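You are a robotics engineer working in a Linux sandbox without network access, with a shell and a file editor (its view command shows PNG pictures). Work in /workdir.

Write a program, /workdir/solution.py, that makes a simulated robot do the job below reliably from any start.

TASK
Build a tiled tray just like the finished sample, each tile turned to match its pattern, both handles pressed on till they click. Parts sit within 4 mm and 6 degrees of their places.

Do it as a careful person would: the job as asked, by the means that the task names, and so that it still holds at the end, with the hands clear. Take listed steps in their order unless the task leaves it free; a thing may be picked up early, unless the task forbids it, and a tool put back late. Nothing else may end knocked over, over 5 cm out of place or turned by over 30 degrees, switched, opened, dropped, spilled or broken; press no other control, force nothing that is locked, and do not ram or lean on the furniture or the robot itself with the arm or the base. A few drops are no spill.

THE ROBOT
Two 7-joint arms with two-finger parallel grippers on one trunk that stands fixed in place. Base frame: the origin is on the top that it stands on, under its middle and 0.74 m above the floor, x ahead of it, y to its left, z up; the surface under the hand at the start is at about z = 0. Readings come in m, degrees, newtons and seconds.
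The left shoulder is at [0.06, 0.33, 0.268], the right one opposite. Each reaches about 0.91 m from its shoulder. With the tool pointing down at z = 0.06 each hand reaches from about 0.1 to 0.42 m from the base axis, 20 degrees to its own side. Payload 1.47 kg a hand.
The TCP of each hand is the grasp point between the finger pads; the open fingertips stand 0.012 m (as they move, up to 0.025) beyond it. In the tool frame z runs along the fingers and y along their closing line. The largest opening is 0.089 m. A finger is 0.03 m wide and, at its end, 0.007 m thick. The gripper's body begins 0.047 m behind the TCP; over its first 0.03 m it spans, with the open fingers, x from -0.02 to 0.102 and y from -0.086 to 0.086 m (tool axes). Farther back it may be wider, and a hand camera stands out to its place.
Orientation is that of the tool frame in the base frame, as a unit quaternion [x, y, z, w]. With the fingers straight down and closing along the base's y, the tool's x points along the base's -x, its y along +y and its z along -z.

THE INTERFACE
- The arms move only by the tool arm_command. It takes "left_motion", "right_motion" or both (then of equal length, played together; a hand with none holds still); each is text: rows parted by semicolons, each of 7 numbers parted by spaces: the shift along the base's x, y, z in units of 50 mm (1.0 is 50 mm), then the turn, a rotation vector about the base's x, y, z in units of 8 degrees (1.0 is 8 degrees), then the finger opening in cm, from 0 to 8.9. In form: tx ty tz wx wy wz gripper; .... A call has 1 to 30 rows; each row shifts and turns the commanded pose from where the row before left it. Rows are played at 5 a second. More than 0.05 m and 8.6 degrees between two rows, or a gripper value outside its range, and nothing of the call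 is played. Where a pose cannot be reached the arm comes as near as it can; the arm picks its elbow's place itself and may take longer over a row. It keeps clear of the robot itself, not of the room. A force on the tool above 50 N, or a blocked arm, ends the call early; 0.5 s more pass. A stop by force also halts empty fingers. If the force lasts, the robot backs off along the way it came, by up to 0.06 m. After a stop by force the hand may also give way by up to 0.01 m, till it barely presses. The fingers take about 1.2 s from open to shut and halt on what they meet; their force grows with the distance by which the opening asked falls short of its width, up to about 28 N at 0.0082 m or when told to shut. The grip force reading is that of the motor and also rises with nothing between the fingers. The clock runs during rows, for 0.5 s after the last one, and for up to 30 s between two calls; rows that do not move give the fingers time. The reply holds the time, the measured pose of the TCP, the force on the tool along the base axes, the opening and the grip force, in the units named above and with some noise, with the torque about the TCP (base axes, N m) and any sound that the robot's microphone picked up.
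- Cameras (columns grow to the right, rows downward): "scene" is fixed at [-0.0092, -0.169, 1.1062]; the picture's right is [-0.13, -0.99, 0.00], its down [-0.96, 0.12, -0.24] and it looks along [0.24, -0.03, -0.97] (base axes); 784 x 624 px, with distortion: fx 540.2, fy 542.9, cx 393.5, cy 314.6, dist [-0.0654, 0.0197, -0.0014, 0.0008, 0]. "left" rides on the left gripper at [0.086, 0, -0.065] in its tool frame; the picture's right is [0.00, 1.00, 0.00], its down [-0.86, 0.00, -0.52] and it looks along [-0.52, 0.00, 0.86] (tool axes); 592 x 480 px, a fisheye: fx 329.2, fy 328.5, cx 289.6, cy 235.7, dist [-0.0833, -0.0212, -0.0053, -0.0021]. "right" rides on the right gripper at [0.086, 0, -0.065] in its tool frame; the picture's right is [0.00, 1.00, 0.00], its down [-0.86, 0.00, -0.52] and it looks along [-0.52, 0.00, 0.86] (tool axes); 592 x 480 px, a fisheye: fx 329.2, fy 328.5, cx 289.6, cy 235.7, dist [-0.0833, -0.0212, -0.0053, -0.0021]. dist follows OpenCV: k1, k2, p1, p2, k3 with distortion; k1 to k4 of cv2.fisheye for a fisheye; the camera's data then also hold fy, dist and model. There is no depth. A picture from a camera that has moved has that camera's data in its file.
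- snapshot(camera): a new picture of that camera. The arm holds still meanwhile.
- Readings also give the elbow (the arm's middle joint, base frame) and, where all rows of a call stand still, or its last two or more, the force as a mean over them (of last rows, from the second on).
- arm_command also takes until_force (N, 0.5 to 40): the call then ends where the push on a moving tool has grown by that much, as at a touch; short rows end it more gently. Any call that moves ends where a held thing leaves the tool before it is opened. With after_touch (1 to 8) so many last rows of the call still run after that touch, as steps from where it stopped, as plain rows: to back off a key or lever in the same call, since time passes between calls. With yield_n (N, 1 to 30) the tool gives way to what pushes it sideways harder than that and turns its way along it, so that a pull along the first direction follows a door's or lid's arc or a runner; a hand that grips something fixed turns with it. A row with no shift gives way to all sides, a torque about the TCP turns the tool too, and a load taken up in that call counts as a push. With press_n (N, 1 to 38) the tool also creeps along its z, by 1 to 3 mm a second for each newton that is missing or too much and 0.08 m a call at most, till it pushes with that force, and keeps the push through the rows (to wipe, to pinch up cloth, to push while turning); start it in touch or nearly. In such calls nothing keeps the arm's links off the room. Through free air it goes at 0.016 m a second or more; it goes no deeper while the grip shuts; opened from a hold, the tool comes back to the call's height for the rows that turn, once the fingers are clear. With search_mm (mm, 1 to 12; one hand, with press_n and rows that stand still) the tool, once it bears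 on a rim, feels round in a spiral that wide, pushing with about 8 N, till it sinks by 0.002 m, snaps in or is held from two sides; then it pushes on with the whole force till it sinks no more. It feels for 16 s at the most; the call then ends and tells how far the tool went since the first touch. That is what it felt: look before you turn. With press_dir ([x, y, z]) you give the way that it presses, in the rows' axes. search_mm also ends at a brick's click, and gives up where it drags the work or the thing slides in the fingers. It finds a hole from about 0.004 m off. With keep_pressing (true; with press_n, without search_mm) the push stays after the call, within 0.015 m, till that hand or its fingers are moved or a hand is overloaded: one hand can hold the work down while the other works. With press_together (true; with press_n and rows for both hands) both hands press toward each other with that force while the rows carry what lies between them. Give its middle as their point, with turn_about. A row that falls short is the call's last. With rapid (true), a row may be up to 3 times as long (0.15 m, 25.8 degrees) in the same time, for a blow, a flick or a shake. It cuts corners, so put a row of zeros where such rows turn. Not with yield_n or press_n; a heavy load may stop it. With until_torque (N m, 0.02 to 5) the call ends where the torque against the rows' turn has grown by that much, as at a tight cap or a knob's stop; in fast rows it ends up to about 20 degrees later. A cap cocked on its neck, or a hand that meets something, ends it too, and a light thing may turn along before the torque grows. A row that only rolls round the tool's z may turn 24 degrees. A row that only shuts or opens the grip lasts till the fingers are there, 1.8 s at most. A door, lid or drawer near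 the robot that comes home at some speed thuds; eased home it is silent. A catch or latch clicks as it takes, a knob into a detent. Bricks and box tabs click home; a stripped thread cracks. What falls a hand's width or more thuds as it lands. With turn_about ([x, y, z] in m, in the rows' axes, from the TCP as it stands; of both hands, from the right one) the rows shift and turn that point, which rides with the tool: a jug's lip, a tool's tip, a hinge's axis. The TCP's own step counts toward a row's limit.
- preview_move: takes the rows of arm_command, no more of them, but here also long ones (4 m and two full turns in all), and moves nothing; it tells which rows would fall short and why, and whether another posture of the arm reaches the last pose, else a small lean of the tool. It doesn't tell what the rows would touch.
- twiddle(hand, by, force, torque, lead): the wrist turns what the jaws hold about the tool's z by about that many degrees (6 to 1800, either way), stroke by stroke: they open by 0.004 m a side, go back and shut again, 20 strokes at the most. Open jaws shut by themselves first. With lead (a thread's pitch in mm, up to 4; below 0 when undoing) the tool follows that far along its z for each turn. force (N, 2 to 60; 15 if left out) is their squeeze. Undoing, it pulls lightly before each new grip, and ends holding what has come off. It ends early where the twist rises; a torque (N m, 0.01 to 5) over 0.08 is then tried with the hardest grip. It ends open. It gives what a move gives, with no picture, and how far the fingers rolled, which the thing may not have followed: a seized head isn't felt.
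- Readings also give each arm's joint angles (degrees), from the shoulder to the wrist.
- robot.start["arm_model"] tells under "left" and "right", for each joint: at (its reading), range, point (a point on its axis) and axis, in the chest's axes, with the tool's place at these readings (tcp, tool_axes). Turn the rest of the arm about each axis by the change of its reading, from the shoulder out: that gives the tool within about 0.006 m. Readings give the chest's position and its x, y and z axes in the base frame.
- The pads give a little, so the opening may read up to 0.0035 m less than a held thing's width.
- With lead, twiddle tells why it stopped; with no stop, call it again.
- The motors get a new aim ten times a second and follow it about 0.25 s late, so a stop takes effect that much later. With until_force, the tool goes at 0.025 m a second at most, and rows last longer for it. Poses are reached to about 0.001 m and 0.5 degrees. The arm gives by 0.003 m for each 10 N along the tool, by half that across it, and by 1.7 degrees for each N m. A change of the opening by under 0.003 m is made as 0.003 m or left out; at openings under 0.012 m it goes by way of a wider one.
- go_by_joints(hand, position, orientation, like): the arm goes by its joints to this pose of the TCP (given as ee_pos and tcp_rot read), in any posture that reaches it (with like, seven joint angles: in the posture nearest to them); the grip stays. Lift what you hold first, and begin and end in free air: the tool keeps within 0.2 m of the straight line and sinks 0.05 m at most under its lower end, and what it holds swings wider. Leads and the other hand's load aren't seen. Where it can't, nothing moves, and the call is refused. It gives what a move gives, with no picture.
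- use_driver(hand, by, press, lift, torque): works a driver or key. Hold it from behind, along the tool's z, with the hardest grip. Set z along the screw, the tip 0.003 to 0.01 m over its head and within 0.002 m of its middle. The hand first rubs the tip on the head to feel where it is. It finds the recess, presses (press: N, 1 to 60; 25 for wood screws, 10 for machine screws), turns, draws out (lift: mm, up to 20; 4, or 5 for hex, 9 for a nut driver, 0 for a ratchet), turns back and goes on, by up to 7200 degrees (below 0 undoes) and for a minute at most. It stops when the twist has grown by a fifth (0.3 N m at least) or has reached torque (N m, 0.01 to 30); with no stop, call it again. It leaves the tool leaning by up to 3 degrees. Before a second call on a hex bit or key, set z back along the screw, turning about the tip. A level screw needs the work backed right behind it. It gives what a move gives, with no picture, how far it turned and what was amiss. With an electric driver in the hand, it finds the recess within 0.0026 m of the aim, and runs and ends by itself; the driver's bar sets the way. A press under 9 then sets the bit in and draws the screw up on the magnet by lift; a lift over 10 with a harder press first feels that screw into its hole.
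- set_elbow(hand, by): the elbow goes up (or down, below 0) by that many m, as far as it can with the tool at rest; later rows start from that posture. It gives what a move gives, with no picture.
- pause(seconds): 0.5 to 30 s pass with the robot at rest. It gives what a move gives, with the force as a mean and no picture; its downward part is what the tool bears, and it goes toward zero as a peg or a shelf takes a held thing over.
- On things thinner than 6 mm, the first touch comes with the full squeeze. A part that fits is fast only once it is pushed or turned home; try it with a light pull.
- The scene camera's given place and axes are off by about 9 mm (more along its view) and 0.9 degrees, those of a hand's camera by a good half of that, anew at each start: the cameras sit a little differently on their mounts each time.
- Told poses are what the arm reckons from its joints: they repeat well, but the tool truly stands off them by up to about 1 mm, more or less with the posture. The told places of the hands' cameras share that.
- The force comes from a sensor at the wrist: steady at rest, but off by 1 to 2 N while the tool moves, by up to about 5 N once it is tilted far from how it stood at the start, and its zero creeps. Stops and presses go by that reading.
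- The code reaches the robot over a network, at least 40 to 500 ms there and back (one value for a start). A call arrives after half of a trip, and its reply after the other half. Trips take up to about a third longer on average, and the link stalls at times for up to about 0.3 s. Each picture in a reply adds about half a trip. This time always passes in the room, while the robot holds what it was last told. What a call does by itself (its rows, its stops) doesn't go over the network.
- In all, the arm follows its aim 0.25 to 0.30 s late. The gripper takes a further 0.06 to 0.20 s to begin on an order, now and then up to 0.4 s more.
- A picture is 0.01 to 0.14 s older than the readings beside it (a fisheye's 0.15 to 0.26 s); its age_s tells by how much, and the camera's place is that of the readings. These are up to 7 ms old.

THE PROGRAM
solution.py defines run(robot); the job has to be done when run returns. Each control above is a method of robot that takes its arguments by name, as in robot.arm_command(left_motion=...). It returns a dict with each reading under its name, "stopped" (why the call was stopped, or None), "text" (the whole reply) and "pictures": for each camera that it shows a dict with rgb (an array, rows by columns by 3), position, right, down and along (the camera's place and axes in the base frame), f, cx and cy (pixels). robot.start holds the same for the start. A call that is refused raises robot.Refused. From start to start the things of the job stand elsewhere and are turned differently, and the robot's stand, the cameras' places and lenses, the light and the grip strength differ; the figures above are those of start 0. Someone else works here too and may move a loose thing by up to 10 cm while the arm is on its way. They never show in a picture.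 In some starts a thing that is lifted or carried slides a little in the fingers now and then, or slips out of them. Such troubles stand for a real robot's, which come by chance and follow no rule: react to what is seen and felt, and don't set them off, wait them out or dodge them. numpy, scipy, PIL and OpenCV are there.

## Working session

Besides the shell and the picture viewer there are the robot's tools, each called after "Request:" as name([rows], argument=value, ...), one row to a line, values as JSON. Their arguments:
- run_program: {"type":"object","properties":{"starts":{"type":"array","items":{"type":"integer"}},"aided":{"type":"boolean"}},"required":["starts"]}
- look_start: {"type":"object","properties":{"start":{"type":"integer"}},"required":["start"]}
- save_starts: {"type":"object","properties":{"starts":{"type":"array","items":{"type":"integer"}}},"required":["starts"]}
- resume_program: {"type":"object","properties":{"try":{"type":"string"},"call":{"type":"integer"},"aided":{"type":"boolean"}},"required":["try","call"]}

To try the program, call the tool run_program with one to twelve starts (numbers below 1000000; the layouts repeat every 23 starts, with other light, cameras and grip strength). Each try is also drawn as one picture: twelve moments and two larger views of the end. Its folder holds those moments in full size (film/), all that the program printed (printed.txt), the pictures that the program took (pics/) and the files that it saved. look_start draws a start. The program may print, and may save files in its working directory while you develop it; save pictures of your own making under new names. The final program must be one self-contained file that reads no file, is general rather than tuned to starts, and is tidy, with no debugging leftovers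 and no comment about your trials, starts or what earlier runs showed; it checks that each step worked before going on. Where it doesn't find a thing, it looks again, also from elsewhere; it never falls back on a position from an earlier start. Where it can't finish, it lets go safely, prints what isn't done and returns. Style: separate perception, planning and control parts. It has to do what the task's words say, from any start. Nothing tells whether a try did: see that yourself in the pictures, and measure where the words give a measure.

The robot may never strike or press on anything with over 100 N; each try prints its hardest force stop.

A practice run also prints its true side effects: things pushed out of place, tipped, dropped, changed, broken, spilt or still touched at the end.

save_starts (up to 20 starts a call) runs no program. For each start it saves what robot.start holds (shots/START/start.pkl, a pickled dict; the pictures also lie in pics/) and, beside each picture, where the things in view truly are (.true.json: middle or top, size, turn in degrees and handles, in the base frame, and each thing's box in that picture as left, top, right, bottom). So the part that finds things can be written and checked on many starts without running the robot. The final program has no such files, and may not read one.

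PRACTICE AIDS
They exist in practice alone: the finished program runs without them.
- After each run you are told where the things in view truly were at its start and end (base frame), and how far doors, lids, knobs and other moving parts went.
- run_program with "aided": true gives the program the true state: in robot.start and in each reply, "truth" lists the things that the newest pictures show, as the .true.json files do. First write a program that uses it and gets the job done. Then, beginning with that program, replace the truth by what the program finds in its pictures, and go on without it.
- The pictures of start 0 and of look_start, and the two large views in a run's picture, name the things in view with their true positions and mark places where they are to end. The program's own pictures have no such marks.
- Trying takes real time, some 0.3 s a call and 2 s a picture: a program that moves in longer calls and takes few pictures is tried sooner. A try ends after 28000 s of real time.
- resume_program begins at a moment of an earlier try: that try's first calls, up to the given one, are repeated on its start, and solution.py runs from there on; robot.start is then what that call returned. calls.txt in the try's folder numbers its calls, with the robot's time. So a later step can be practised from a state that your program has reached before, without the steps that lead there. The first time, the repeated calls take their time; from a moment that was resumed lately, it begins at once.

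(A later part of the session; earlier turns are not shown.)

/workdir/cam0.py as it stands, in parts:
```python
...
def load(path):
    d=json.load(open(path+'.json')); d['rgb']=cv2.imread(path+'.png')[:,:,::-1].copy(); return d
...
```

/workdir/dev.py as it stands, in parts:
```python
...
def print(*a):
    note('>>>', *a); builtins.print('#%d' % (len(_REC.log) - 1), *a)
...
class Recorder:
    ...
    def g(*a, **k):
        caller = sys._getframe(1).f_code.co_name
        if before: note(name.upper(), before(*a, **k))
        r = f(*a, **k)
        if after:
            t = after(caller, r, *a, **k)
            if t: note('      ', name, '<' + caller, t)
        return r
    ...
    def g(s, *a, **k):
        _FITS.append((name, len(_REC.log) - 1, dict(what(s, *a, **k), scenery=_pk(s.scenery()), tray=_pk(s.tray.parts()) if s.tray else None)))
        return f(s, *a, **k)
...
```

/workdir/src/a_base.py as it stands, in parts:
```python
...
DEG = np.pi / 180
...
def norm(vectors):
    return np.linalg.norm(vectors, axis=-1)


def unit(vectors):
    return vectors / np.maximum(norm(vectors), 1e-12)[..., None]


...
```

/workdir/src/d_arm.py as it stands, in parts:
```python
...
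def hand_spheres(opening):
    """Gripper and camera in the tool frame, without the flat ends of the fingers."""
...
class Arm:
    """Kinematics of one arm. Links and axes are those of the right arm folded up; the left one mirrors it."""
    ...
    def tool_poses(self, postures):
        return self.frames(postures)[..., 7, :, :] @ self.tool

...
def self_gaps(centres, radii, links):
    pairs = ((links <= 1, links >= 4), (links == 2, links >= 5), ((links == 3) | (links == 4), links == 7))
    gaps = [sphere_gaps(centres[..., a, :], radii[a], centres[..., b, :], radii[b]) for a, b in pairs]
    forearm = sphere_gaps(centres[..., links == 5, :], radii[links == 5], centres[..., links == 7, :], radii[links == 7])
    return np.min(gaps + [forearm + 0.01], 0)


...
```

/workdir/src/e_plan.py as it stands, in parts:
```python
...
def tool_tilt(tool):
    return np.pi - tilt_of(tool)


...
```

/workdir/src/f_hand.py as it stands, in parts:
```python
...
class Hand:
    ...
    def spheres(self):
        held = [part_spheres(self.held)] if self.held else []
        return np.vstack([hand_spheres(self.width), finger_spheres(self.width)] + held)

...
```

```bash
cd /workdir && cat > t29.py <<'E'
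exec(open('/workdir/ld.py').read())
st=pickle.load(open('shots/0/start.pkl','rb')); arms={s:Arm(s,st['arm_model'][s]) for s in('left','right')}
print(st['arm_model']['right']['range'])
rows=[]
for f in sorted(glob.glob('runs/*/log.pkl')):
    if f<'runs/006' or not any(a in f for a in sys.argv[1:]): continue
    last=None
    for i,(n,kw,r) in enumerate(pickle.load(open(f,'rb'))):
        if n=='go_by_joints':
            h=kw['hand']; a=np.array(last[h+'_joint angles'])*DEG; b=np.array(kw['like'])*DEG; arm=arms[h]
            Q=np.linspace(a,b,40); c,ra,l=arm.spheres(Q,hand_spheres(last[h+'_gripper_width'])); g=self_gaps(c,ra,l)
            P=arm.tool_poses(Q)[:,:3,3]; u=unit(P[-1]-P[0]); near=P[0]+np.clip((P-P[0])@u,0,norm(P[-1]-P[0]))[:,None]*u
            line=np.linspace(P[0],P[-1],40)
            ref=isinstance(r,str)
            if ref or max(abs(a[4]),abs(b[4]))>50*DEG:
                print(f[5:16],i,'REF' if ref else 'ok ',(a/DEG).round().astype(int),(b/DEG).round().astype(int),'gap %.0f end %.0f dev %.0f/%.0f sink %.0f tilt %.0f'%(g.min()*1e3,g[-1]*1e3,norm(P-near).max()*1e3,norm(P-line).max()*1e3,(min(P[0,2],P[-1,2])-P[:,2].min())*1e3,max(tool_tilt(t) for t in arm.tool_poses(Q))/DEG),'' if ref else np.round(r[h+'_joint angles']).astype(int))
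        if not isinstance(r,str) and 'right_ee_pos' in r: last=r
E
python t29.py 008 | sed 's/  */ /g' | awk 'NR<=24 || NR%4==0' | head -50; grep -h REFUSED runs/005*/printed.txt | head; grep -h -B1 REFUSED runs/005*/printed.txt | cut -c1-120 | head -12
```

```text
[[-175.0, 175.0], [-116.0, 118.0], [-175.0, 175.0], [-3.0, 181.0], [-175.0, 175.0], [-95.0, 178.0], [-175.0, 175.0]]
008_start22 43 REF [ -6 -25 1 140 1 65 147] [ 67 -26 -45 160 152 -43 138] gap 60 end 60 dev 164/239 sink 0 tilt 55 
008_start22 45 REF [ 22 -25 0 140 0 65 138] [ 67 -26 -45 160 152 -43 138] gap 60 end 60 dev 133/236 sink 0 tilt 55 
008_start22 47 REF [ 29 -5 -8 110 0 75 138] [ 67 -26 -45 160 152 -43 138] gap 60 end 60 dev 109/260 sink 0 tilt 59 
008_start22 49 REF [ 45 -5 -24 110 0 75 138] [ 64 -33 -40 157 153 -52 138] gap 60 end 60 dev 128/272 sink 0 tilt 63 
008_start22 51 REF [ 43 -2 -23 87 2 95 137] [ 67 -26 -45 160 152 -43 138] gap 60 end 60 dev 148/311 sink 0 tilt 69 
008_start22 53 REF [ 63 -5 -42 110 0 75 138] [ 64 -33 -40 157 153 -52 138] gap 60 end 60 dev 126/267 sink 0 tilt 62 
008_start22 55 REF [ 65 -26 -44 140 -1 65 139] [ 64 -33 -40 157 153 -52 138] gap 60 end 60 dev 158/244 sink 2 tilt 58 
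008_start22 57 REF [ 23 -5 -2 140 0 45 139] [ 64 -33 -40 157 153 -52 138] gap 60 end 60 dev 151/226 sink 0 tilt 50 
008_start22 96 REF [-45 -5 2 140 0 45 -30] [ 49 -26 -46 160 152 -42 -60] gap 62 end 62 dev 163/214 sink 0 tilt 45 
008_start22 98 REF [-21 -25 0 140 0 65 -46] [ 49 -26 -46 160 152 -42 -60] gap 62 end 62 dev 159/237 sink 0 tilt 55 
008_start22 100 REF [ 15 -25 -24 140 0 65 -53] [ 49 -26 -46 160 152 -42 -60] gap 62 end 62 dev 138/229 sink 0 tilt 55 
008_start22 102 REF [ 39 -24 -39 140 1 65 -59] [ 49 -26 -46 160 152 -42 -60] gap 62 end 62 dev 133/226 sink 1 tilt 54 
008_start22 104 REF [ 40 -5 -40 110 0 75 -59] [ 47 -33 -41 157 154 -52 -60] gap 62 end 62 dev 129/267 sink 0 tilt 63 
008_start22 106 REF [ 38 -1 -39 87 2 95 -60] [ 49 -26 -46 160 152 -42 -60] gap 62 end 62 dev 146/307 sink 0 tilt 68 
008_start22 108 REF [ 4 -5 -1 110 0 75 -60] [ 49 -26 -46 160 152 -42 -60] gap 62 end 62 dev 110/261 sink 0 tilt 59 
008_start22 110 REF [ 24 -5 -21 110 0 75 -60] [ 49 -26 -46 160 152 -42 -60] gap 62 end 62 dev 109/257 sink 0 tilt 59 
008_start22 148 REF [-22 -5 -22 140 0 45 -30] [ 49 -26 -45 160 153 -42 -60] gap 62 end 62 dev 158/206 sink 1 tilt 43 
008_start22 150 REF [ -4 -5 -27 140 0 45 -37] [ 47 -32 -40 157 154 -52 -60] gap 62 end 62 dev 158/218 sink 0 tilt 48 
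008_start22 152 REF [-21 -5 -2 110 0 75 -42] [ 49 -26 -45 160 153 -42 -60] gap 62 end 62 dev 165/268 sink 0 tilt 59 
008_start22 154 REF [ -2 -25 -1 140 0 65 -56] [ 47 -32 -40 157 154 -52 -60] gap 62 end 62 dev 160/251 sink 0 tilt 59 
008_start22 156 REF [ -2 -26 -1 121 0 85 -55] [ 49 -26 -45 160 153 -42 -60] gap 62 end 62 dev 167/282 sink 0 tilt 65 
008_start22 194 REF [ 7 -5 -36 110 0 75 -54] [ 40 -24 -48 158 153 -42 -72] gap 72 end 72 dev 151/258 sink 0 tilt 58 
008_start22 196 REF [ 22 -25 -41 140 1 65 -64] [ 40 -24 -48 158 153 -42 -72] gap 72 end 72 dev 139/225 sink 1 tilt 54 
008_start22 204 REF [ -6 -2 -2 86 0 95 -72] [ 40 -24 -48 158 153 -42 -72] gap 72 end 72 dev 147/315 sink 0 tilt 69 
   #22 go_by_joints REFUSED it found no way there; nothing moved
   #22 go_by_joints REFUSED it found no way there; nothing moved
   #17 go_by_joints REFUSED it found no way there; nothing moved
   #26 go_by_joints REFUSED it found no way there; nothing moved
cost 2.5714794146375195 [ 56.4101 -27.4353 -40.4747 163.4372 153.0779 -41.3407 -54.    ] [[ 61.0138 -17.3576 -47.7403 16
   #22 go_by_joints REFUSED it found no way there; nothing moved
--
cost 2.7921393890819415 [ 53.5441 -28.203  -39.3643 164.4589 152.9944 -41.3088 -60.    ] [[ 57.8587 -17.9686 -46.2231 16
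   #22 go_by_joints REFUSED it found no way there; nothing moved
--
cost 3.9007405022010913 [ 47.6035 -28.9671 -37.3102 164.8973 153.924  -41.8997 120.    ] [[ 51.2803 -18.9079 -43.4217 16
   #17 go_by_joints REFUSED it found no way there; nothing moved
--
cost 2.9445131225490084 [ 83.2473 -30.3815 -37.8412 166.0916 152.4619 -42.1509 -24.    ] [[ 86.971  -20.0297 -43.9261 16
   #26 go_by_joints REFUSED it found no way there; nothing moved
```

```bash
cd /workdir && ls && wc -l src/*.py dev.py ld.py && cat src/a_base.py src/b_parts.py
```

```text
__pycache__
build.sh
cal4.pkl
cam0.py
cams.pkl
dev.py
k0.py
k1.py
k2.py
lay.py
ld.py
mock.py
mont.py
montage.py
o1.txt
o2.txt
pics
pp.pkl
proto.py
replay.py
runs
sample.pkl
shots
solution.py
src
start0
t1.py
t10.py
t11.py
t12.py
t13.py
t14.py
t15.py
t16.py
t17.py
t18.py
t19.py
t2.py
t20.py
t21.py
t22.py
t23.py
t24.py
t25.py
t26.py
t27.py
t28.py
t29.py
t3.py
t4.py
t5.py
t6.py
t7.py
t8.py
tb.sh
view
x1.py
x2.py
xlib.py
   199 src/a_base.py
   134 src/b_parts.py
   212 src/c_see.py
   221 src/c_shape.py
   280 src/d_arm.py
   223 src/e_plan.py
   126 src/f_hand.py
   209 src/g_cell.py
   350 src/h_build.py
    80 dev.py
    98 ld.py
  2132 total
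"""Builds the tiled tray: long rails, twelve tiles, short rails, two handles.

The file has five parts: geometry, what is known of the parts, perception, planning and control.
Lengths are in metres and angles in radians unless a name says otherwise. Poses are 4 x 4 matrices.
"""
import functools
import itertools

import cv2
import numpy as np
from scipy.optimize import least_squares
from scipy.sparse.csgraph import dijkstra
from scipy.spatial.transform import Rotation

# ======================================================================================
# Geometry
# ======================================================================================

MM = 0.001
DEG = np.pi / 180
X, Y, Z = np.eye(3)


def pose(position=(0, 0, 0), rotvec=(0, 0, 0)):
    matrix = np.eye(4)
    matrix[:3, :3] = cv2.Rodrigues(np.array(rotvec, float))[0]
    matrix[:3, 3] = position
    return matrix


def shift(x=0.0, y=0.0, z=0.0):
    return pose((x, y, z))


def turn(axis, angle):
    return pose(rotvec=axis * angle)


def flat_pose(x, y, z, yaw):
    return pose((x, y, z), (0, 0, yaw))


def inverse(matrix):
    result = np.eye(4)
    result[:3, :3] = matrix[:3, :3].T
    result[:3, 3] = -matrix[:3, :3].T @ matrix[:3, 3]
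    return result


def apply(matrix, points):
    return np.asarray(points, float) @ matrix[:3, :3].T + matrix[:3, 3]


def rotvec_of(matrix):
    return Rotation.from_matrix(matrix[:3, :3]).as_rotvec()


def yaw_of(matrix):
    return np.arctan2(matrix[1, 0], matrix[0, 0])


def tilt_of(matrix):
    return np.arccos(np.clip(matrix[2, 2], -1, 1))


def wrap(angle, period=2 * np.pi):
    return (angle + period / 2) % period - period / 2


def norm(vectors):
    return np.linalg.norm(vectors, axis=-1)


def unit(vectors):
    return vectors / np.maximum(norm(vectors), 1e-12)[..., None]


def gap_between(a, b):
    """Distance and angle from pose a to pose b."""
    return norm(a[:3, 3] - b[:3, 3]), norm(rotvec_of(inverse(a) @ b))


def blend(a, b, share):
    """The pose that lies that share of the straight way from a to b."""
    result = pose(rotvec=share * rotvec_of(b @ inverse(a))) @ a
    result[:3, 3] = a[:3, 3] + share * (b[:3, 3] - a[:3, 3])
    return result


def tool_pose(position, yaw, pitch=0.0):
    """Tool pointing down with its camera facing along yaw; pitch turns the camera's gaze downward."""
    return pose(position, (0, 0, yaw)) @ turn(Y, pitch + np.pi)


def grid(xs, ys, z=0.0):
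    return np.stack(np.broadcast_arrays(np.asarray(xs)[:, None], np.asarray(ys)[None, :], z), -1)


def rotations(axis, angles):
    cross = np.cross(np.eye(3), axis)
    angles = np.asarray(angles)[..., None, None]
    return np.eye(3) + np.sin(angles) * cross + (1 - np.cos(angles)) * cross @ cross


def rotate(matrices, vectors):
    return (matrices @ np.asarray(vectors)[..., None])[..., 0]


def unrotate(matrices, vectors):
    return rotate(np.swapaxes(matrices, -1, -2), vectors)


def dot(a, b):
    return np.sum(a * b, -1)


def angle_about(axis, a, b):
    """The turn about an axis that takes a toward b."""
    return np.arctan2(dot(axis, np.cross(a, b)), dot(a, b) - dot(a, axis) * dot(b, axis))


def angles_giving(axis, a, b, product):
    """Both turns of a about an axis after which its dot product with b is as asked (nan if none)."""
    along = dot(a, axis) * dot(b, axis)
    with np.errstate(invalid="ignore", divide="ignore"):
        spread = np.arccos((product - along) / (norm(np.cross(axis, a)) * norm(np.cross(axis, b))))
    return angle_about(axis, a, b) + spread, angle_about(axis, a, b) - spread


def beads(radius, *corners, step=0.04):
    """Spheres (x, y, z, radius) strung along a polyline."""
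    corners = np.array(corners, float)
    lines = [np.linspace(a, b, int(norm(b - a) / step) + 1, endpoint=False) for a, b in zip(corners, corners[1:])]
    centres = np.vstack(lines + [corners[-1:]])
    return np.c_[centres, np.full(len(centres), radius)]


def moved_spheres(matrix, spheres):
    return np.c_[apply(matrix, spheres[:, :3]), spheres[:, 3]]


class Solid:
    """A convex prism: a counter-clockwise outline in the xy plane of a frame, drawn out along its z."""

    def __init__(self, frame, outline, length):
        outline = np.array(outline, float)
        count = len(outline)
        low, high = (apply(frame, np.c_[outline, np.full(count, z)]) for z in (-length / 2, length / 2))
        this, after = np.arange(count), np.roll(np.arange(count), -1)
        self.frame, self.half = frame, np.append(abs(outline).max(0), length / 2)
        self.corners = np.vstack([low, high])
        self.normals = np.vstack([unit(np.cross(low[after] - low, frame[:3, 2])), -frame[:3, 2], frame[:3, 2]])
        self.offsets = dot(self.normals, np.vstack([low, low[:1], high[:1]]))
        self.edges = np.stack([np.vstack([low[after], low, high]), np.vstack([high[after], low[after], high[after]])], 1)
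        self.faces = np.c_[np.tile(this, 3), np.r_[after, np.full(count, count), np.full(count, count + 1)]]

    def outline(self, eye):
        """The edges that bound the solid as seen from an eye, and the outward normals of their planes of sight."""
        facing = self.normals @ eye > self.offsets
        edges = self.edges[facing[self.faces[:, 0]] != facing[self.faces[:, 1]]]
        outward = unit(np.cross(edges[:, 0] - eye, edges[:, 1] - eye))
        return edges, outward * np.sign(outward @ (eye - self.frame[:3, 3]))[:, None]

    def overlaps(self, eye, points):
        """Whether the lines of sight through points meet the solid."""
        return ((points - eye) @ self.outline(eye)[1].T < 0).all(-1)

    def hides(self, eye, points):
        facing = self.normals @ eye > self.offsets
        behind = (points @ self.normals[facing].T < self.offsets[facing] - 0.3 * MM).all(-1)
        return behind & self.overlaps(eye, points) & facing.any()


def block(xs, ys, zs, frame=np.eye(4)):
    """A box from its extents in mm."""
    centre, size = np.mean([xs, ys, zs], 1) * MM, np.ptp([xs, ys, zs], axis=1) * MM
    return Solid(frame @ shift(*centre), np.array([(1, 1), (-1, 1), (-1, -1), (1, -1)]) * size[:2] / 2, size[2])


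def circle(x, y, radius, count=16):
    angles = np.arange(count) * 2 * np.pi / count
    return np.c_[x + radius * np.cos(angles), y + radius * np.sin(angles)]


def rod(a, b, diameter):
    """A round bar between two points with the same y, in mm."""
    a, b = np.array(a) * MM, np.array(b) * MM
    frame = pose((a + b) / 2, Y * np.arctan2(b[0] - a[0], b[2] - a[2]))
    return Solid(frame, circle(0, 0, 1.01 * diameter * MM / 2), norm(b - a))


def box_gaps(points, frames, halves):
    """Signed distances from points [..., 3] to boxes: [..., boxes]."""
    axes = frames[:, :3, :3]
    local = (points @ axes.transpose(1, 0, 2).reshape(3, -1)).reshape(*points.shape[:-1], -1, 3)
    beyond = abs(local - unrotate(axes, frames[:, :3, 3])) - halves
    return norm(np.maximum(beyond, 0)) + np.minimum(beyond.max(-1), 0)


# ======================================================================================
# The parts, the finished tray, the gripper and the bench
# ======================================================================================

BLUE, GOLD, WHITE, RED = (.04, .12, .62), (.92, .66, .14), (.92, .92, .88), (.78, .16, .08)
GREEN, ORANGE, YELLOW = (.13, .42, .17), (.88, .45, .08), (.95, .80, .22)


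def petal(x, y, degrees, start, end, half_width):
    outline = [(start + (end - start) * s, half_width * w)
               for s, w in ((0, 0), (.53, 1), (.84, .85), (1, 0), (.84, -.85), (.53, -1))]
    return np.array(outline) @ rotations(Z, degrees * DEG)[:2, :2].T + (x, y)


def stripe(x0, x1, y0=-30, y1=30):
    return np.array([(x0, y0), (x1, y0), (x1, y1), (x0, y1)], float)


def corner_pattern():
    shapes = [(BLUE, stripe(-30, 30)), (GOLD, stripe(13.4, 16.5, -30, 16.5)), (GOLD, stripe(-30, 16.5, 13.4, 16.5))]
    for degrees in (192.75, 225, 257.25):
        shapes += [(WHITE, petal(13, 13, degrees, 5.4, 39, 5.8)), (GOLD, petal(13, 13, degrees, 14.9, 30.8, 2.5))]
    return shapes + [(RED, circle(12.5, 12.5, 6, 48))]


def border_pattern():
    shapes = [(WHITE, stripe(-30, 30)), (GOLD, stripe(13.3, 30)), (BLUE, stripe(16.55, 30)),
              (GREEN, stripe(-11, 9.9, -.42, .42))]
    shapes += [(GREEN, petal(9.9, 0, 180 + degrees, 3.4, 24.75, 3.75)) for degrees in (-66, -33, 33, 66)]
    shapes += [(RED, circle(-14.05 + y, -x, 2.87, 48)) for x, y in circle(0, 0, 4.48, 5)]
    return shapes + [(GOLD, circle(-14.05, 0, 2.47, 48))]


def flower_pattern():
    shapes = [(WHITE, stripe(-30, 30)), (YELLOW, circle(25.2, 0, 49, 96)), (ORANGE, petal(25.2, 0, 180, 8.4, 44.2, 5.3))]
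    for degrees, length, half_width in ((25, 38, 4.7), (50, 28.9, 3.8), (75, 25.9, 3.6)):
        shapes += [(ORANGE, petal(25.2, 0, 180 + side * degrees, 8.4, length, half_width)) for side in (1, -1)]
    return shapes + [(colour, circle(25.2, 0, radius, 48)) for colour, radius in ((BLUE, 13), (WHITE, 7.8), (RED, 4.1))]


def painted(shapes):
    """A tile's face at two pixels a millimetre, indexed [x, y]."""
    face = np.zeros((500, 500, 3), np.float32)
    for colour, outline in shapes:
        cv2.fillPoly(face, [np.round(((outline[:, ::-1] + 25) * 10 - 0.5) * 16).astype(np.int32)], colour, shift=4)
    return cv2.resize(face, (100, 100), interpolation=cv2.INTER_AREA)


class Kind:
    """The shape and look of a sort of part, in its own frame: x along it, z up as it sits in the tray."""

    def __init__(self, name, colour, plain, shiny=(), face=None):
        self.name, self.colour, self.face = name, colour, face
        self.plain, self.solids = plain, [*plain, *shiny]
        self.corners = np.vstack([solid.corners for solid in self.solids])
        self.length, self.width, self.height = np.ptp(self.corners, axis=0)


class Part:
    def __init__(self, kind, placement):
        self.kind, self.pose = kind, placement

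    def corners(self):
        return apply(self.pose, self.kind.corners)

    def resting(self, height=0.0):
        """The same part with its lowest point at a height."""
        return Part(self.kind, shift(z=height - self.corners()[:, 2].min()) @ self.pose)


def boxes_of(parts):
    solids = [(part.pose @ solid.frame, solid.half) for part in parts for solid in part.kind.solids]
    return tuple(np.array(column) for column in zip(*solids))


def rail_kind(name, length, tongue):
    end = length / 2
    return Kind(name, "dark wood", [block((17 - end, end - 17), (-8, 8), (-10, 10)), block((-end, end), (-8, 8), tongue)])


def handle_kind():
    solids = [rod((-51, 0, 0), (51, 0, 0), 10)]
    for side in (1, -1):
        bends = [(side * x, 0, z) for x, z in ((49, 0.3), (80, -9.5), (84.5, -16), (84.5, -24))]
        solids += [rod(a, b, 10) for a, b in zip(bends, bends[1:])]
        solids.append(rod((side * 84.5, 0, -23), (side * 84.5, 0, -40), 14))
    return Kind("handle", "black", solids)


TILE_BLOCK = block((-25, 25), (-25, 25), (-9, 0))
CORNER, BORDER, FLOWER = TILES = [Kind(name, "glaze", [TILE_BLOCK], face=painted(shapes)) for name, shapes in (
    ("corner tile", corner_pattern()), ("border tile", border_pattern()), ("flower tile", flower_pattern()))]
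LONG_RAIL, SHORT_RAIL = RAILS = rail_kind("long rail", 235, (-10, 0)), rail_kind("short rail", 185, (0, 10))
HANDLE = handle_kind()
PIN_PLACES = [(x, y) for x in (109.5, -109.5) for y in (84.5, -84.5)]
PIN_TOP = 31 * MM
BOARD = Kind("tray bottom", "light wood", [block((-117.5, 117.5), (-92.5, 92.5), (-8, 0))],
             [rod((x, y, 0), (x, y, PIN_TOP / MM), 5) for x, y in PIN_PLACES])
TILE_ON_RACK = 17 * MM


def fingertip(opening):
    """How far the fingertips stand beyond the TCP: the fingers swing on links."""
    return np.sqrt(0.055 ** 2 - (opening / 2 - 0.009) ** 2) - 0.0293


def gripper_kind(opening):
    """The gripper in the tool frame, a little enlarged: what it hides from its camera."""
    tip, half = fingertip(opening) / MM, opening / 2 / MM
    solids = [block((-30, 44), (-46, 46), (-150, -41))]
    for side in (1, -1):
        solids += [block((-17, 17), side * np.array([half - 1.5, half + out]), (tip - back, tip - front))
                   for out, front, back in ((10, -2, 20), (14, 12, 45), (26, 34, 60), (44, 48, 90))]
    return Kind("gripper", "black", solids)


# The bench, in a frame under the middle of the tile rack's width.
RACK_X = 0.33
BENCH_TOP = np.array([(-0.1, -0.865), (0.74, 0.17)])
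RACK = Kind("rack", "light wood", [block((168, 490), (y - 16, y + 16), (0, 8)) for y in (-86, 0, 86)]
            + [block((325, 334), (-86, 86), (0, 8))])
SAMPLE = shift(0.606, -0.295, 0.1225) @ turn(Y, -55 * DEG) @ turn(Z, 90 * DEG)
FIXTURES = Kind("fixtures", "", [
    block((765, 1000), (-1200, 1500), (0, 1500)),    # back wall
    block((-600, 1000), (-1200, -890), (0, 1500)),   # side wall
    block((518, 690), (-432, -158), (0, 44)),        # the sample's stand
    block((-119, 119), (-94, 94), (-60, 21), SAMPLE),
    *(block((x - 8, x + 8), (-half, half), (20, top), SAMPLE) for x in (109.5, -109.5) for half, top in ((92, 54), (60, 66))),
    block((160, 480), (180, 500), (0, 55)),          # a board with food
    block((100, 750), (500, 1500), (0, 170)),        # a pot and more beside it
    block((560, 750), (380, 1500), (0, 300))])       # a sign
PEDESTALS = Kind("arm bases and mast", "", [rod((x, y, 0), (x, y, height), diameter) for x, y, height, diameter in (
    (60, 330, 330, 100), (60, -330, 330, 100), (0, 0, 110, 100))])
```

```bash
cd /workdir && cat src/c_see.py
```

```text
# ======================================================================================
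# Perception: pictures, tiles and the cameras' mounts
# ======================================================================================

NOMINAL_MOUNT = shift(.08625, 0, -.0647) @ turn(Y, -31.13 * DEG) @ turn(Z, 90 * DEG)
TILE_GRID = grid(np.arange(100) - 49.5, np.arange(100) - 49.5) * 0.5 * MM


class Camera:
    """What is learnt of a hand's camera: how it sits on the tool, and the colour in which it shows the bench."""

    def __init__(self):
        self.mount = NOMINAL_MOUNT
        self.white = np.ones(3, np.float32)
        self.calibrated = False


class View:
    """A picture of a hand's fisheye camera, with the pose of the tool when it was taken."""

    def __init__(self, picture, camera, position, opening):
        self.picture, self.camera, self.focal = picture, camera, picture["f"]
        self.rgb = picture["rgb"].astype(np.float32) / 255
        axes = Rotation.from_matrix(np.array([picture["right"], picture["down"], picture["along"]]).T).as_matrix()
        self.tool = shift(*position)
        self.tool[:3, :3] = axes @ NOMINAL_MOUNT[:3, :3].T
        self.gripper = Part(gripper_kind(opening), self.tool)

    @property
    def eye(self):
        return (self.tool @ self.camera.mount)[:3, 3]

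    def project(self, points, mount=None):
        local = apply(inverse(self.tool @ (self.camera.mount if mount is None else mount)), points)
        radius = norm(local[..., :2]) + 1e-12
        angle = np.minimum(np.arctan2(radius, local[..., 2]), 1.2)
        scale = angle * np.polyval([*self.picture["dist"][::-1], 1], angle ** 2) / radius
        lens = self.picture
        return local[..., :2] * scale[..., None] * (lens["f"], lens["fy"]) + (lens["cx"], lens["cy"])

    def colours_at(self, pixels):
        """Colours at a 2-D array of pixels, relative to the bench's colour."""
        rgb = cv2.remap(self.rgb, np.float32(pixels), None, cv2.INTER_LINEAR, borderMode=cv2.BORDER_REPLICATE)
        return rgb / self.camera.white

    def colours(self, points):
        return self.colours_at(self.project(points))

    def sees(self, points, others=()):
        """Whether points lie in the picture, hidden neither by the gripper nor by other parts."""
        pixels = self.project(points)
        height, width = self.rgb.shape[:2]
        seen = ((pixels > 4) & (pixels < (width - 5, height - 5))).all(-1)
        seen &= norm(pixels - (self.picture["cx"], self.picture["cy"])) < 0.87 * self.focal
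        for part in (self.gripper, *others):
            if seen.any():
                seen[seen] = ~hidden_by(part, self.eye, points[seen])
        return seen


def hidden_by(part, eye, points):
    eye, points = apply(inverse(part.pose), eye), apply(inverse(part.pose), points)
    low, high = np.minimum(points.min(0), eye), np.maximum(points.max(0), eye)
    hidden = np.zeros(len(points), bool)
    for solid in part.kind.solids:
        if (solid.corners.min(0) < high).all() and (solid.corners.max(0) > low).all():
            hidden |= solid.hides(eye, points)
    return hidden


class Doubt:
    """How far a pose may be off: standard deviations along and about the axes of a frame."""

    def __init__(self, shifts_mm, turns_degrees, frame=None):
        self.spread = np.r_[np.array(shifts_mm) * MM, np.array(turns_degrees) * DEG]
        self.frame = frame

    def frame_for(self, part):
        return flat_pose(*part.pose[:3, 3], yaw_of(part.pose)) if self.frame is None else self.frame

    def motions(self, frame, points):
        """How points move for each of the six unknowns, taken in standard deviations: [n, 6, 3]."""
        axes = frame[:3, :3].T
        turns = np.cross(axes, (points - frame[:3, 3])[:, None])
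        return np.concatenate([np.broadcast_to(axes, turns.shape), turns], 1) * self.spread[:, None]

    def change(self, frame, unknowns):
        step = unknowns * self.spread
        return frame @ pose(step[:3], step[3:]) @ inverse(frame)


def flat_doubt(shift_mm, turn_degrees):
    """For a thing that lies level at a known height."""
    return Doubt((shift_mm, shift_mm, 0.4), (0.1, 0.1, turn_degrees))


def fit_tile(view, tile, doubt, others=()):
    """Moves a tile till its pattern matches the picture. Gives the tile and how well it matches."""
    frame, start, placement, unknowns = doubt.frame_for(tile), tile.pose, tile.pose, np.zeros(6)
    for blur in (6, 4, 2.5, 1.5, 1.2, 1.2):
        points = apply(placement, TILE_GRID)
        seen = np.kron(view.sees(points[2::4, 2::4], others), np.ones((4, 4), np.uint8))
        seen = cv2.erode(seen, np.ones((5, 5)), borderValue=0, iterations=2)[::2, ::2] > 0
        if seen.mean() < 0.35 or (view.eye - placement[:3, 3]) @ placement[:3, 2] < 0:
            return tile, 0.0
        pixel = norm(view.eye - placement[:3, 3]) / view.focal / (0.5 * MM)
        face = cv2.GaussianBlur(tile.kind.face, (0, 0), np.hypot(0.9 * pixel, blur), borderType=cv2.BORDER_REPLICATE)
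        shown = cv2.GaussianBlur(view.colours(points), (0, 0), blur, borderType=cv2.BORDER_REPLICATE)[::2, ::2][seen]
        points = points[::2, ::2][seen]
        terms = np.c_[face[::2, ::2][seen], np.ones(len(points)), TILE_GRID[::2, ::2][seen][:, :2] * 40]
        solve = np.linalg.pinv(terms)
        tint = solve @ shown
        rest = shown - terms @ tint
        slopes = np.stack([g[::2, ::2][seen] @ tint[:3] for g in np.gradient(face, 0.5 * MM, axis=(0, 1))], 1)
        motions, sight = doubt.motions(frame, points) @ placement[:3, :3], (points - view.eye) @ placement[:3, :3]
        slides = motions[..., :2] - motions[..., 2:] * (sight[:, :2] / sight[:, 2:])[:, None]
        effects = -(slides @ slopes).reshape(len(points), -1)
        effects = (effects - terms @ (solve @ effects)).reshape(-1, 6, 3).transpose(1, 0, 2).reshape(6, -1)
        noise = 40 * rest.var() + 1e-6
        unknowns += np.linalg.solve(effects @ effects.T / noise + np.eye(6), effects @ rest.ravel() / noise - unknowns)
        placement = doubt.change(frame, unknowns) @ start
    return Part(tile.kind, placement), likeness(shown, terms[:, :3], terms[:, 3:])


def likeness(shown, expected, shading):
    """The lower of the correlations in brightness and in hue, once smooth shading is taken out of both."""
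    mix = np.array([[.33, .33, .33], [.7, -.7, 0], [.4, .4, -.8]]).T
    shown, expected = ((c - shading @ np.linalg.lstsq(shading, c, rcond=None)[0]) @ mix for c in (shown, expected))
    return min(np.sum(a * b) / np.sqrt((np.sum(a * a) + 1e-4 * len(a)) * np.sum(b * b))
               for a, b in ((shown[:, :1], expected[:, :1]), (shown[:, 1:], expected[:, 1:])))


def tile_guesses(view, centre, reach, kinds):
    """Tiles whose pattern roughly shows within reach of a point, at that point's height; the likeliest first."""
    step = 2.5 * MM
    count = int((reach + 0.03) / step)
    fine = (np.arange(-2 * count, 2 * count) + 0.5) * step / 2
    faces = [(kind, quarter, np.ascontiguousarray(np.rot90(cv2.resize(kind.face[5:-5, 5:-5], (18, 18),
              interpolation=cv2.INTER_AREA), quarter))) for kind in kinds for quarter in range(4)]
    guesses = []
    for yaw in np.arange(0, 90, 11.25) * DEG:
        frame = flat_pose(*centre, yaw)
        plane = view.colours(apply(frame, grid(fine, fine)))
        plane = cv2.resize(plane, None, fx=0.5, fy=0.5, interpolation=cv2.INTER_AREA)
        scores = np.array([cv2.matchTemplate(plane, face, cv2.TM_CCOEFF_NORMED) for _, _, face in faces])
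        best = scores.max(0)
        for i, j in np.argwhere((best > 0.45) & (best == cv2.dilate(best, np.ones((9, 9))))):
            kind, quarter, _ = faces[scores[:, i, j].argmax()]
            place = frame @ flat_pose((i + 9 - count) * step, (j + 9 - count) * step, 0, quarter * np.pi / 2)
            if norm(place[:3, 3] - centre) < reach:
                guesses.append((best[i, j], Part(kind, place)))
    return apart([tile for _, tile in sorted(guesses, key=lambda guess: -guess[0])], 0.015)


def apart(parts, distance):
    """The parts that keep a distance from all kept before them."""
    kept = []
    for part in parts:
        if all(norm(part.pose[:2, 3] - other.pose[:2, 3]) > distance for other in kept):
            kept.append(part)
    return kept


GOOD_TILE_MATCH = 0.78


def find_tiles(view, centre, reach, kinds=TILES, doubt=flat_doubt(5, 10), others=()):
    fits = [fit_tile(view, guess, doubt, others) for guess in tile_guesses(view, centre, reach, kinds)]
    return apart([tile for tile, match in sorted(fits, key=lambda fit: -fit[1]) if match > GOOD_TILE_MATCH], 0.04)


def calibrate(camera, views, centre):
    """Finds the mount for which the tiles about a point of the rack lie in the same places in all views."""
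    sightings = []
    for view in views:
        sightings += [(view, tile) for tile in find_tiles(view, centre, 0.17)]
    for _ in range(2):
        tiles = apart([tile for _, tile in sightings], 0.04)
        places = np.array([tile.pose[:3, 3] for tile in tiles])
        owners = [norm(places - tile.pose[:3, 3]).argmin() for _, tile in sightings]
        pixels = [view.project(tile.pose[:3, 3]) for view, tile in sightings]

        def mount_of(unknowns):
            return NOMINAL_MOUNT @ pose(unknowns[:3], unknowns[3:6])

        def misses(unknowns):
            mount = mount_of(unknowns)
            points = np.c_[unknowns[7:].reshape(-1, 2), np.full(len(tiles), TILE_ON_RACK + unknowns[6])]
            seen = {view: view.project(points, mount) for view in views}
            errors = [seen[view][owner] - pixel for (view, _), owner, pixel in zip(sightings, owners, pixels)]
            return np.r_[np.ravel(errors), unknowns[:7] / np.array([.02, .02, .02, .04, .04, .04, .001])]

        found = least_squares(misses, np.r_[np.zeros(7), places[:, :2].ravel()], x_scale=MM, loss="soft_l1", f_scale=0.4)
        camera.mount = mount_of(found.x)
        errors = norm(found.fun[:-7].reshape(-1, 2))
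        places[:, :2], places[:, 2] = found.x[7:].reshape(-1, 2), TILE_ON_RACK
        fits = [(view, *fit_tile(view, Part(tile.kind, flat_pose(*places[owner], yaw_of(tile.pose))), flat_doubt(2, 3)))
                for (view, tile), owner, error in zip(sightings, owners, errors) if error < 3]
        sightings = [(view, tile) for view, tile, match in fits if match > GOOD_TILE_MATCH]
    camera.calibrated = len({view for view, _ in sightings}) >= 4 and len(sightings) >= 12 and np.median(errors) < 0.8


def bench_colour(views):
    """The commonest bright colour of the bench's top."""
    samples = []
    for view in views:
        points = grid(np.arange(0.1, 0.72, 0.01), view.eye[1] + np.arange(-0.3, 0.3, 0.01))
        samples.append((view.colours(points) * view.camera.white)[view.sees(points)])
    samples = np.vstack(samples)
    return np.median(samples[samples.sum(1) > np.quantile(samples.sum(1), 0.45)], axis=0)
```

```bash
cd /workdir && cat src/c_shape.py
```

```text
# ======================================================================================
# Perception: wooden parts and handles, by their outlines
# ======================================================================================

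def colour_level(colour, rgb):
    """Rises by about 1 from the bench into a part of that colour, and is above 0 only within one."""
    redness = np.log((rgb[..., 0] + 0.03) / (rgb[..., 1] + 0.03))
    if colour == "black":
        return np.minimum(np.log(0.36 / (rgb.max(-1) + 0.03)) / 0.6, (0.45 - redness) / 0.12)
    return np.minimum((redness - (0.3 if colour == "dark wood" else 0.12)) / 0.16, 2.2)


def outline_points(view, part, others):
    """Points on a part's outline that a view shows against something unlike it, and their outward normals."""
    eye = apply(inverse(part.pose), view.eye)
    edges, normals = (np.concatenate(found) for found in zip(*(solid.outline(eye) for solid in part.kind.plain)))
    spans = norm(unit(edges[:, 0] - eye) - unit(edges[:, 1] - eye)) * view.focal
    counts = np.ceil((spans - 2.5) / 6).astype(int)
    shares = np.concatenate([(np.arange(count) + 0.5) / max(count, 1) for count in counts])[:, None]
    edges, normals = np.repeat(edges, counts, 0), np.repeat(normals, counts, 0) @ part.pose[:3, :3].T
    points = apply(part.pose, edges[:, 0] + shares * (edges[:, 1] - edges[:, 0]))
    beside = points + normals * 2.5 * norm(points - view.eye)[:, None] / view.focal
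    others = [other for other in others if other is not part]
    keep = view.sees(beside, others)
    for other in [part] + [other for other in others if other.kind.colour == part.kind.colour]:
        eye, sights = apply(inverse(other.pose), view.eye), apply(inverse(other.pose), beside)
        for solid in other.kind.solids:
            keep &= ~solid.overlaps(eye, sights)
    return points[keep], normals[keep]


class Profiles:
    """The pictures across the expected outlines of some parts, from inside to outside.

    Offsets count in pixels, or in strides of 0.7 mm where the pixels are finer.
    """

    def __init__(self, views, parts, others, doubt, frame, reach):
        self.offsets = np.arange(-2 * reach - 9, 2 * reach + 10) / 2
        rows = [self._sample(view, part, list(others) + parts, doubt, frame) for view in views for part in parts]
        self.effects, self.steps, self.slopes, self.noise = (np.concatenate(column) for column in zip(*rows))

    def _sample(self, view, part, others, doubt, frame):
        points, normals = outline_points(view, part, others)
        if not len(points):
            return np.zeros((0, 6)), np.zeros((0, len(self.offsets))), np.zeros((0, len(self.offsets))), np.zeros(0)
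        pixels = view.project(points)
        along = unit(view.project(points + 0.1 * MM * np.cross(normals, unit(points - view.eye))) - pixels)
        across = along[:, ::-1] * (1, -1)
        gain = dot(view.project(points + 0.1 * MM * normals) - pixels, across) / (0.1 * MM)
        stride = np.sign(gain) * np.maximum(abs(gain) * 0.7 * MM, 1)
        across, gain = across * stride[:, None], gain / stride
        lines = pixels[:, None] + self.offsets[:, None] * across[:, None]
        rgb = np.mean([view.colours_at(lines + aside * along[:, None]) for aside in (-1.2, 0, 1.2)], 0)
        level = colour_level(part.kind.colour, rgb)
        inside, outside = np.roll(level, 4, 1), np.roll(level, -4, 1)
        steps = np.clip(inside - outside, 0, 1) * np.clip(1 + 2 * np.maximum(inside, np.roll(level, 9, 1)), 0, 1)
        steps[:, :9] = steps[:, -4:] = 0
        effects = dot(doubt.motions(frame, points), normals[:, None]) * gain[:, None]
        # An edge that faces downward borders on its own shadow and is less sure.
        return effects, steps, norm(np.gradient(rgb ** 2.2, axis=1)), np.where(normals[:, 2] < -0.05, 2.0, 0.5)

    def search(self, unknowns, scale):
        """The change of the unknowns, among random ones, that puts most of the outline on a step in colour."""
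        tries = np.random.default_rng(0).normal(size=(2500, 6)) * scale * np.linspace(0, 1.6, 2500)[:, None] ** 0.5
        blur = 0.5 + 0.15 * scale * np.sqrt(np.mean(np.sum(self.effects ** 2, 1)))
        steps = cv2.GaussianBlur(self.steps * np.clip(self.slopes / 0.1, 0.1, 1), (0, 1), 2 * blur).ravel()
        width = len(self.offsets)
        columns = np.clip(np.round(2 * tries @ self.effects.T) + width // 2, 0, width - 1).astype(int)
        support = steps[columns + np.arange(len(self.effects)) * width] @ self.leverage().sum(1)
        return tries[np.argmax(support * (1 - 0.01 * np.sum((tries + unknowns) ** 2, 1)))]

    def leverage(self):
        """Each point's share in fixing each of the unknowns that matter."""
        squares = self.effects ** 2
        squares = squares[:, squares.max(0) > 0.15 * np.median(np.sort(squares.max(0))[-3:])]
        return squares / squares.sum(0)

    def refine(self, unknowns):
        """The change of the unknowns that puts the outline on the sharpest edges nearby."""
        evidence = self.slopes * self.steps * np.exp(-(self.offsets / 3) ** 2)
        rows, peak = np.arange(len(evidence)), np.clip(evidence.argmax(1), 1, len(self.offsets) - 2)
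        before, top, after = (self.slopes[rows, peak + k] for k in (-1, 0, 1))
        found = self.offsets[peak] + np.clip((after - before) / (4 * np.maximum(2 * top - before - after, 1e-6)), -.4, .4)
        trust, change = self.steps[rows, peak] * np.minimum(top / 0.06, 1) / self.noise ** 2 / 4, np.zeros(6)
        for scale in (4, 2, 1, 1):
            weights = trust / (1 + ((found - self.effects @ change) / (scale * self.noise)) ** 2)
            weighted = self.effects.T * weights
            change = np.linalg.solve(weighted @ self.effects + np.eye(6), weighted @ found - unknowns)
        return change

    def match(self):
        """The share of the outline that lies on a step in colour, for the unknown that is worst supported."""
        hits = self.steps[:, abs(self.offsets) <= 1].max(1)
        return (hits @ self.leverage()).min()


def fit_outlines(views, parts, doubt, others=()):
    """Moves some parts as one till their outlines match the pictures. Gives the change and how well they match."""
    frame, unknowns = doubt.frame_for(parts[0]), np.zeros(6)
    others = [other for other in others if other not in parts]
    for scale in (1, 0.7, 0.25, 0, 0, None):
        change = doubt.change(frame, unknowns)
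        moved = [Part(part.kind, change @ part.pose) for part in parts]
        profiles = Profiles(views, moved, others, doubt, frame, int(50 * (scale or 0)) + 3)
        if len(profiles.steps) < 15:
            return np.eye(4), 0.0
        if scale is None:
            return change, profiles.match()
        unknowns += profiles.search(unknowns, scale) if scale else profiles.refine(unknowns)


def footprint_guesses(views, model, area, others, count):
    """Where a resting part's footprint stands out in its colour, within an area of the bench; the likeliest first."""
    step, half = 3 * MM, 52
    points = grid(*(np.arange(low - half * step, high + half * step, step) for low, high in area.T), model.pose[2, 3])
    shown, seen = 0, 0.2
    for view in views:
        ground = (view.eye + (points - view.eye) * view.eye[2] / (view.eye[2] - model.pose[2, 3]))[..., :2]
        sees = cv2.resize(np.float32(view.sees(points[1::3, 1::3], others)), points.shape[1::-1])
        sees *= ((ground > area[0]) & (ground < area[1])).all(-1)
        shown = shown + sees * np.clip(0.3 + colour_level(model.kind.colour, view.colours(points)), 0, 1)
        seen = seen + sees
    shown = np.float32(shown / seen)
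    models, scores = [Part(model.kind, turn(Z, yaw) @ model.pose) for yaw in np.arange(0, 360, 4) * DEG], []
    for turned in models:
        inside = np.zeros((2 * half + 1, 2 * half + 1), np.float32)
        for solid in turned.kind.plain:
            hull = cv2.convexHull(np.int32((apply(turned.pose, solid.corners)[:, 1::-1] / step + half) * 16))
            cv2.fillConvexPoly(inside, hull, 1, shift=4)
        inside = cv2.erode(inside, np.ones((2, 2)))
        around = cv2.dilate(inside, np.ones((9, 9))) - cv2.dilate(inside, np.ones((5, 5)))
        scores.append(cv2.matchTemplate(shown, inside / inside.sum() - around / around.sum(), cv2.TM_CCORR))
    scores, points = np.array(scores), points[half:-half, half:-half]
    best = scores.max(0)
    peaks = np.argwhere((best > 0.2) & (best == cv2.dilate(best, np.ones((7, 7)))))
    return [Part(model.kind, shift(*points[i, j, :2]) @ models[scores[:, i, j].argmax()].pose)
            for i, j in sorted(peaks, key=lambda peak: -best[tuple(peak)])[:count]]


# ======================================================================================
# Perception: any loose part
# ======================================================================================

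LEVELS = np.array([0, 8, 17]) * MM  # the bench; the rack or the tray's bottom; tiles on those
ANY_LIE = Doubt((3, 3, 3), (4, 2.5, 2))


def rolls_of(kind):
    """The turns about its length in which a part can rest, the usual ones first."""
    return np.array((0, 87, -87) if kind is HANDLE else (0, 90, -90, 180) if kind in RAILS else (0,)) * DEG


def good_match(kind):
    return {"glaze": GOOD_TILE_MATCH, "black": 0.6}.get(kind.colour, 0.7)


def fit_part(views, part, doubt, others):
    """Moves a part till it matches the pictures. Gives a new part and how well it matches."""
    others = [other for other in others if other is not part]
    if part.kind in TILES:
        return max((fit_tile(view, part, doubt, others) for view in views), key=lambda fit: fit[1])
    change, match = fit_outlines(views, [part], doubt, others)
    return Part(part.kind, change @ part.pose), match


def fit_loose(views, part, others):
    """Fits a part in any lie, but takes it to rest flat where that suits the pictures as well."""
    others = [other for other in others if other is not part]
    free, match = fit_part(views, part, ANY_LIE, others)
    level = flat_pose(*free.pose[:3, 3], yaw_of(free.pose))
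    flat = min((Part(part.kind, level @ turn(X, roll)).resting(height) for roll in rolls_of(part.kind) for height in LEVELS),
               key=lambda model: np.ptp(model.corners() - free.corners(), axis=0).max() + gap_between(model.pose, free.pose)[0])
    if abs(flat.corners() - free.corners()).max() < (5 if part.kind in TILES else 10) * MM:
        flat, flat_match = fit_part(views, flat, flat_doubt(2, 1.5), others)
        if flat_match > match - 0.1:
            return flat, flat_match
    return free, match


def find_shapes(views, kind, wanted, area, others):
    """Up to so many rails, handles or bottoms. Unusual lies are tried only if some are still missing."""
    found, rolls = [], rolls_of(kind)
    for tried, height in ((rolls[:2 if kind is HANDLE else 1], 0), (rolls, 0), (rolls, 8 * MM), (rolls, 20 * MM)):
        fits = [fit_loose(views, guess, others + found) if height else fit_part(views, guess, flat_doubt(4, 2.5), others + found)
                for roll in tried
                for guess in footprint_guesses(views, Part(kind, turn(X, roll)).resting(height), area, others + found, 3 * wanted + 1)]
        for part, match in sorted(fits, key=lambda fit: -fit[1]):
            if match > good_match(kind) + 0.05 and len(found) < wanted and not any(meet(part, other) for other in others + found):
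                found.append(part)
        if len(found) == wanted:
            break
    return found


def meet(a, b):
    """Whether two parts would take up the same room."""
    return any(box_gaps(one.pose[None, :3, 3], *boxes_of([other])).min() < MM for one, other in ((a, b), (b, a)))


def all_tiles(views, others):
    """The twelve tiles or as many as the pictures show, wherever they lie."""
    fits, tiles = [], []
    for view in views:
        for guess in tile_guesses(view, np.append(view.eye[:2], TILE_ON_RACK), 0.3, TILES):
            if all(norm(guess.pose[:2, 3] - tile.pose[:2, 3]) > 0.02 for tile, match in fits if match > 0.9):
                rough, match = fit_tile(view, guess, Doubt((5, 5, 4), (3, 3, 10)), others)
                fits += [fit_loose([view], rough, others)] if match > GOOD_TILE_MATCH else []
        tiles = apart([tile for tile, match in sorted(fits, key=lambda fit: -fit[1]) if match > GOOD_TILE_MATCH], 0.03)
        if len(tiles) >= 12:
            break
    return tiles


def rack_middle(tiles):
    """The y of the middle one of the rack's three slats, from the tiles on them."""
    ys = np.array([tile.pose[1, 3] for tile in tiles])
    slats = np.round((ys - np.median(ys)) / 0.085)
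    return np.median(ys - 0.085 * slats)
```

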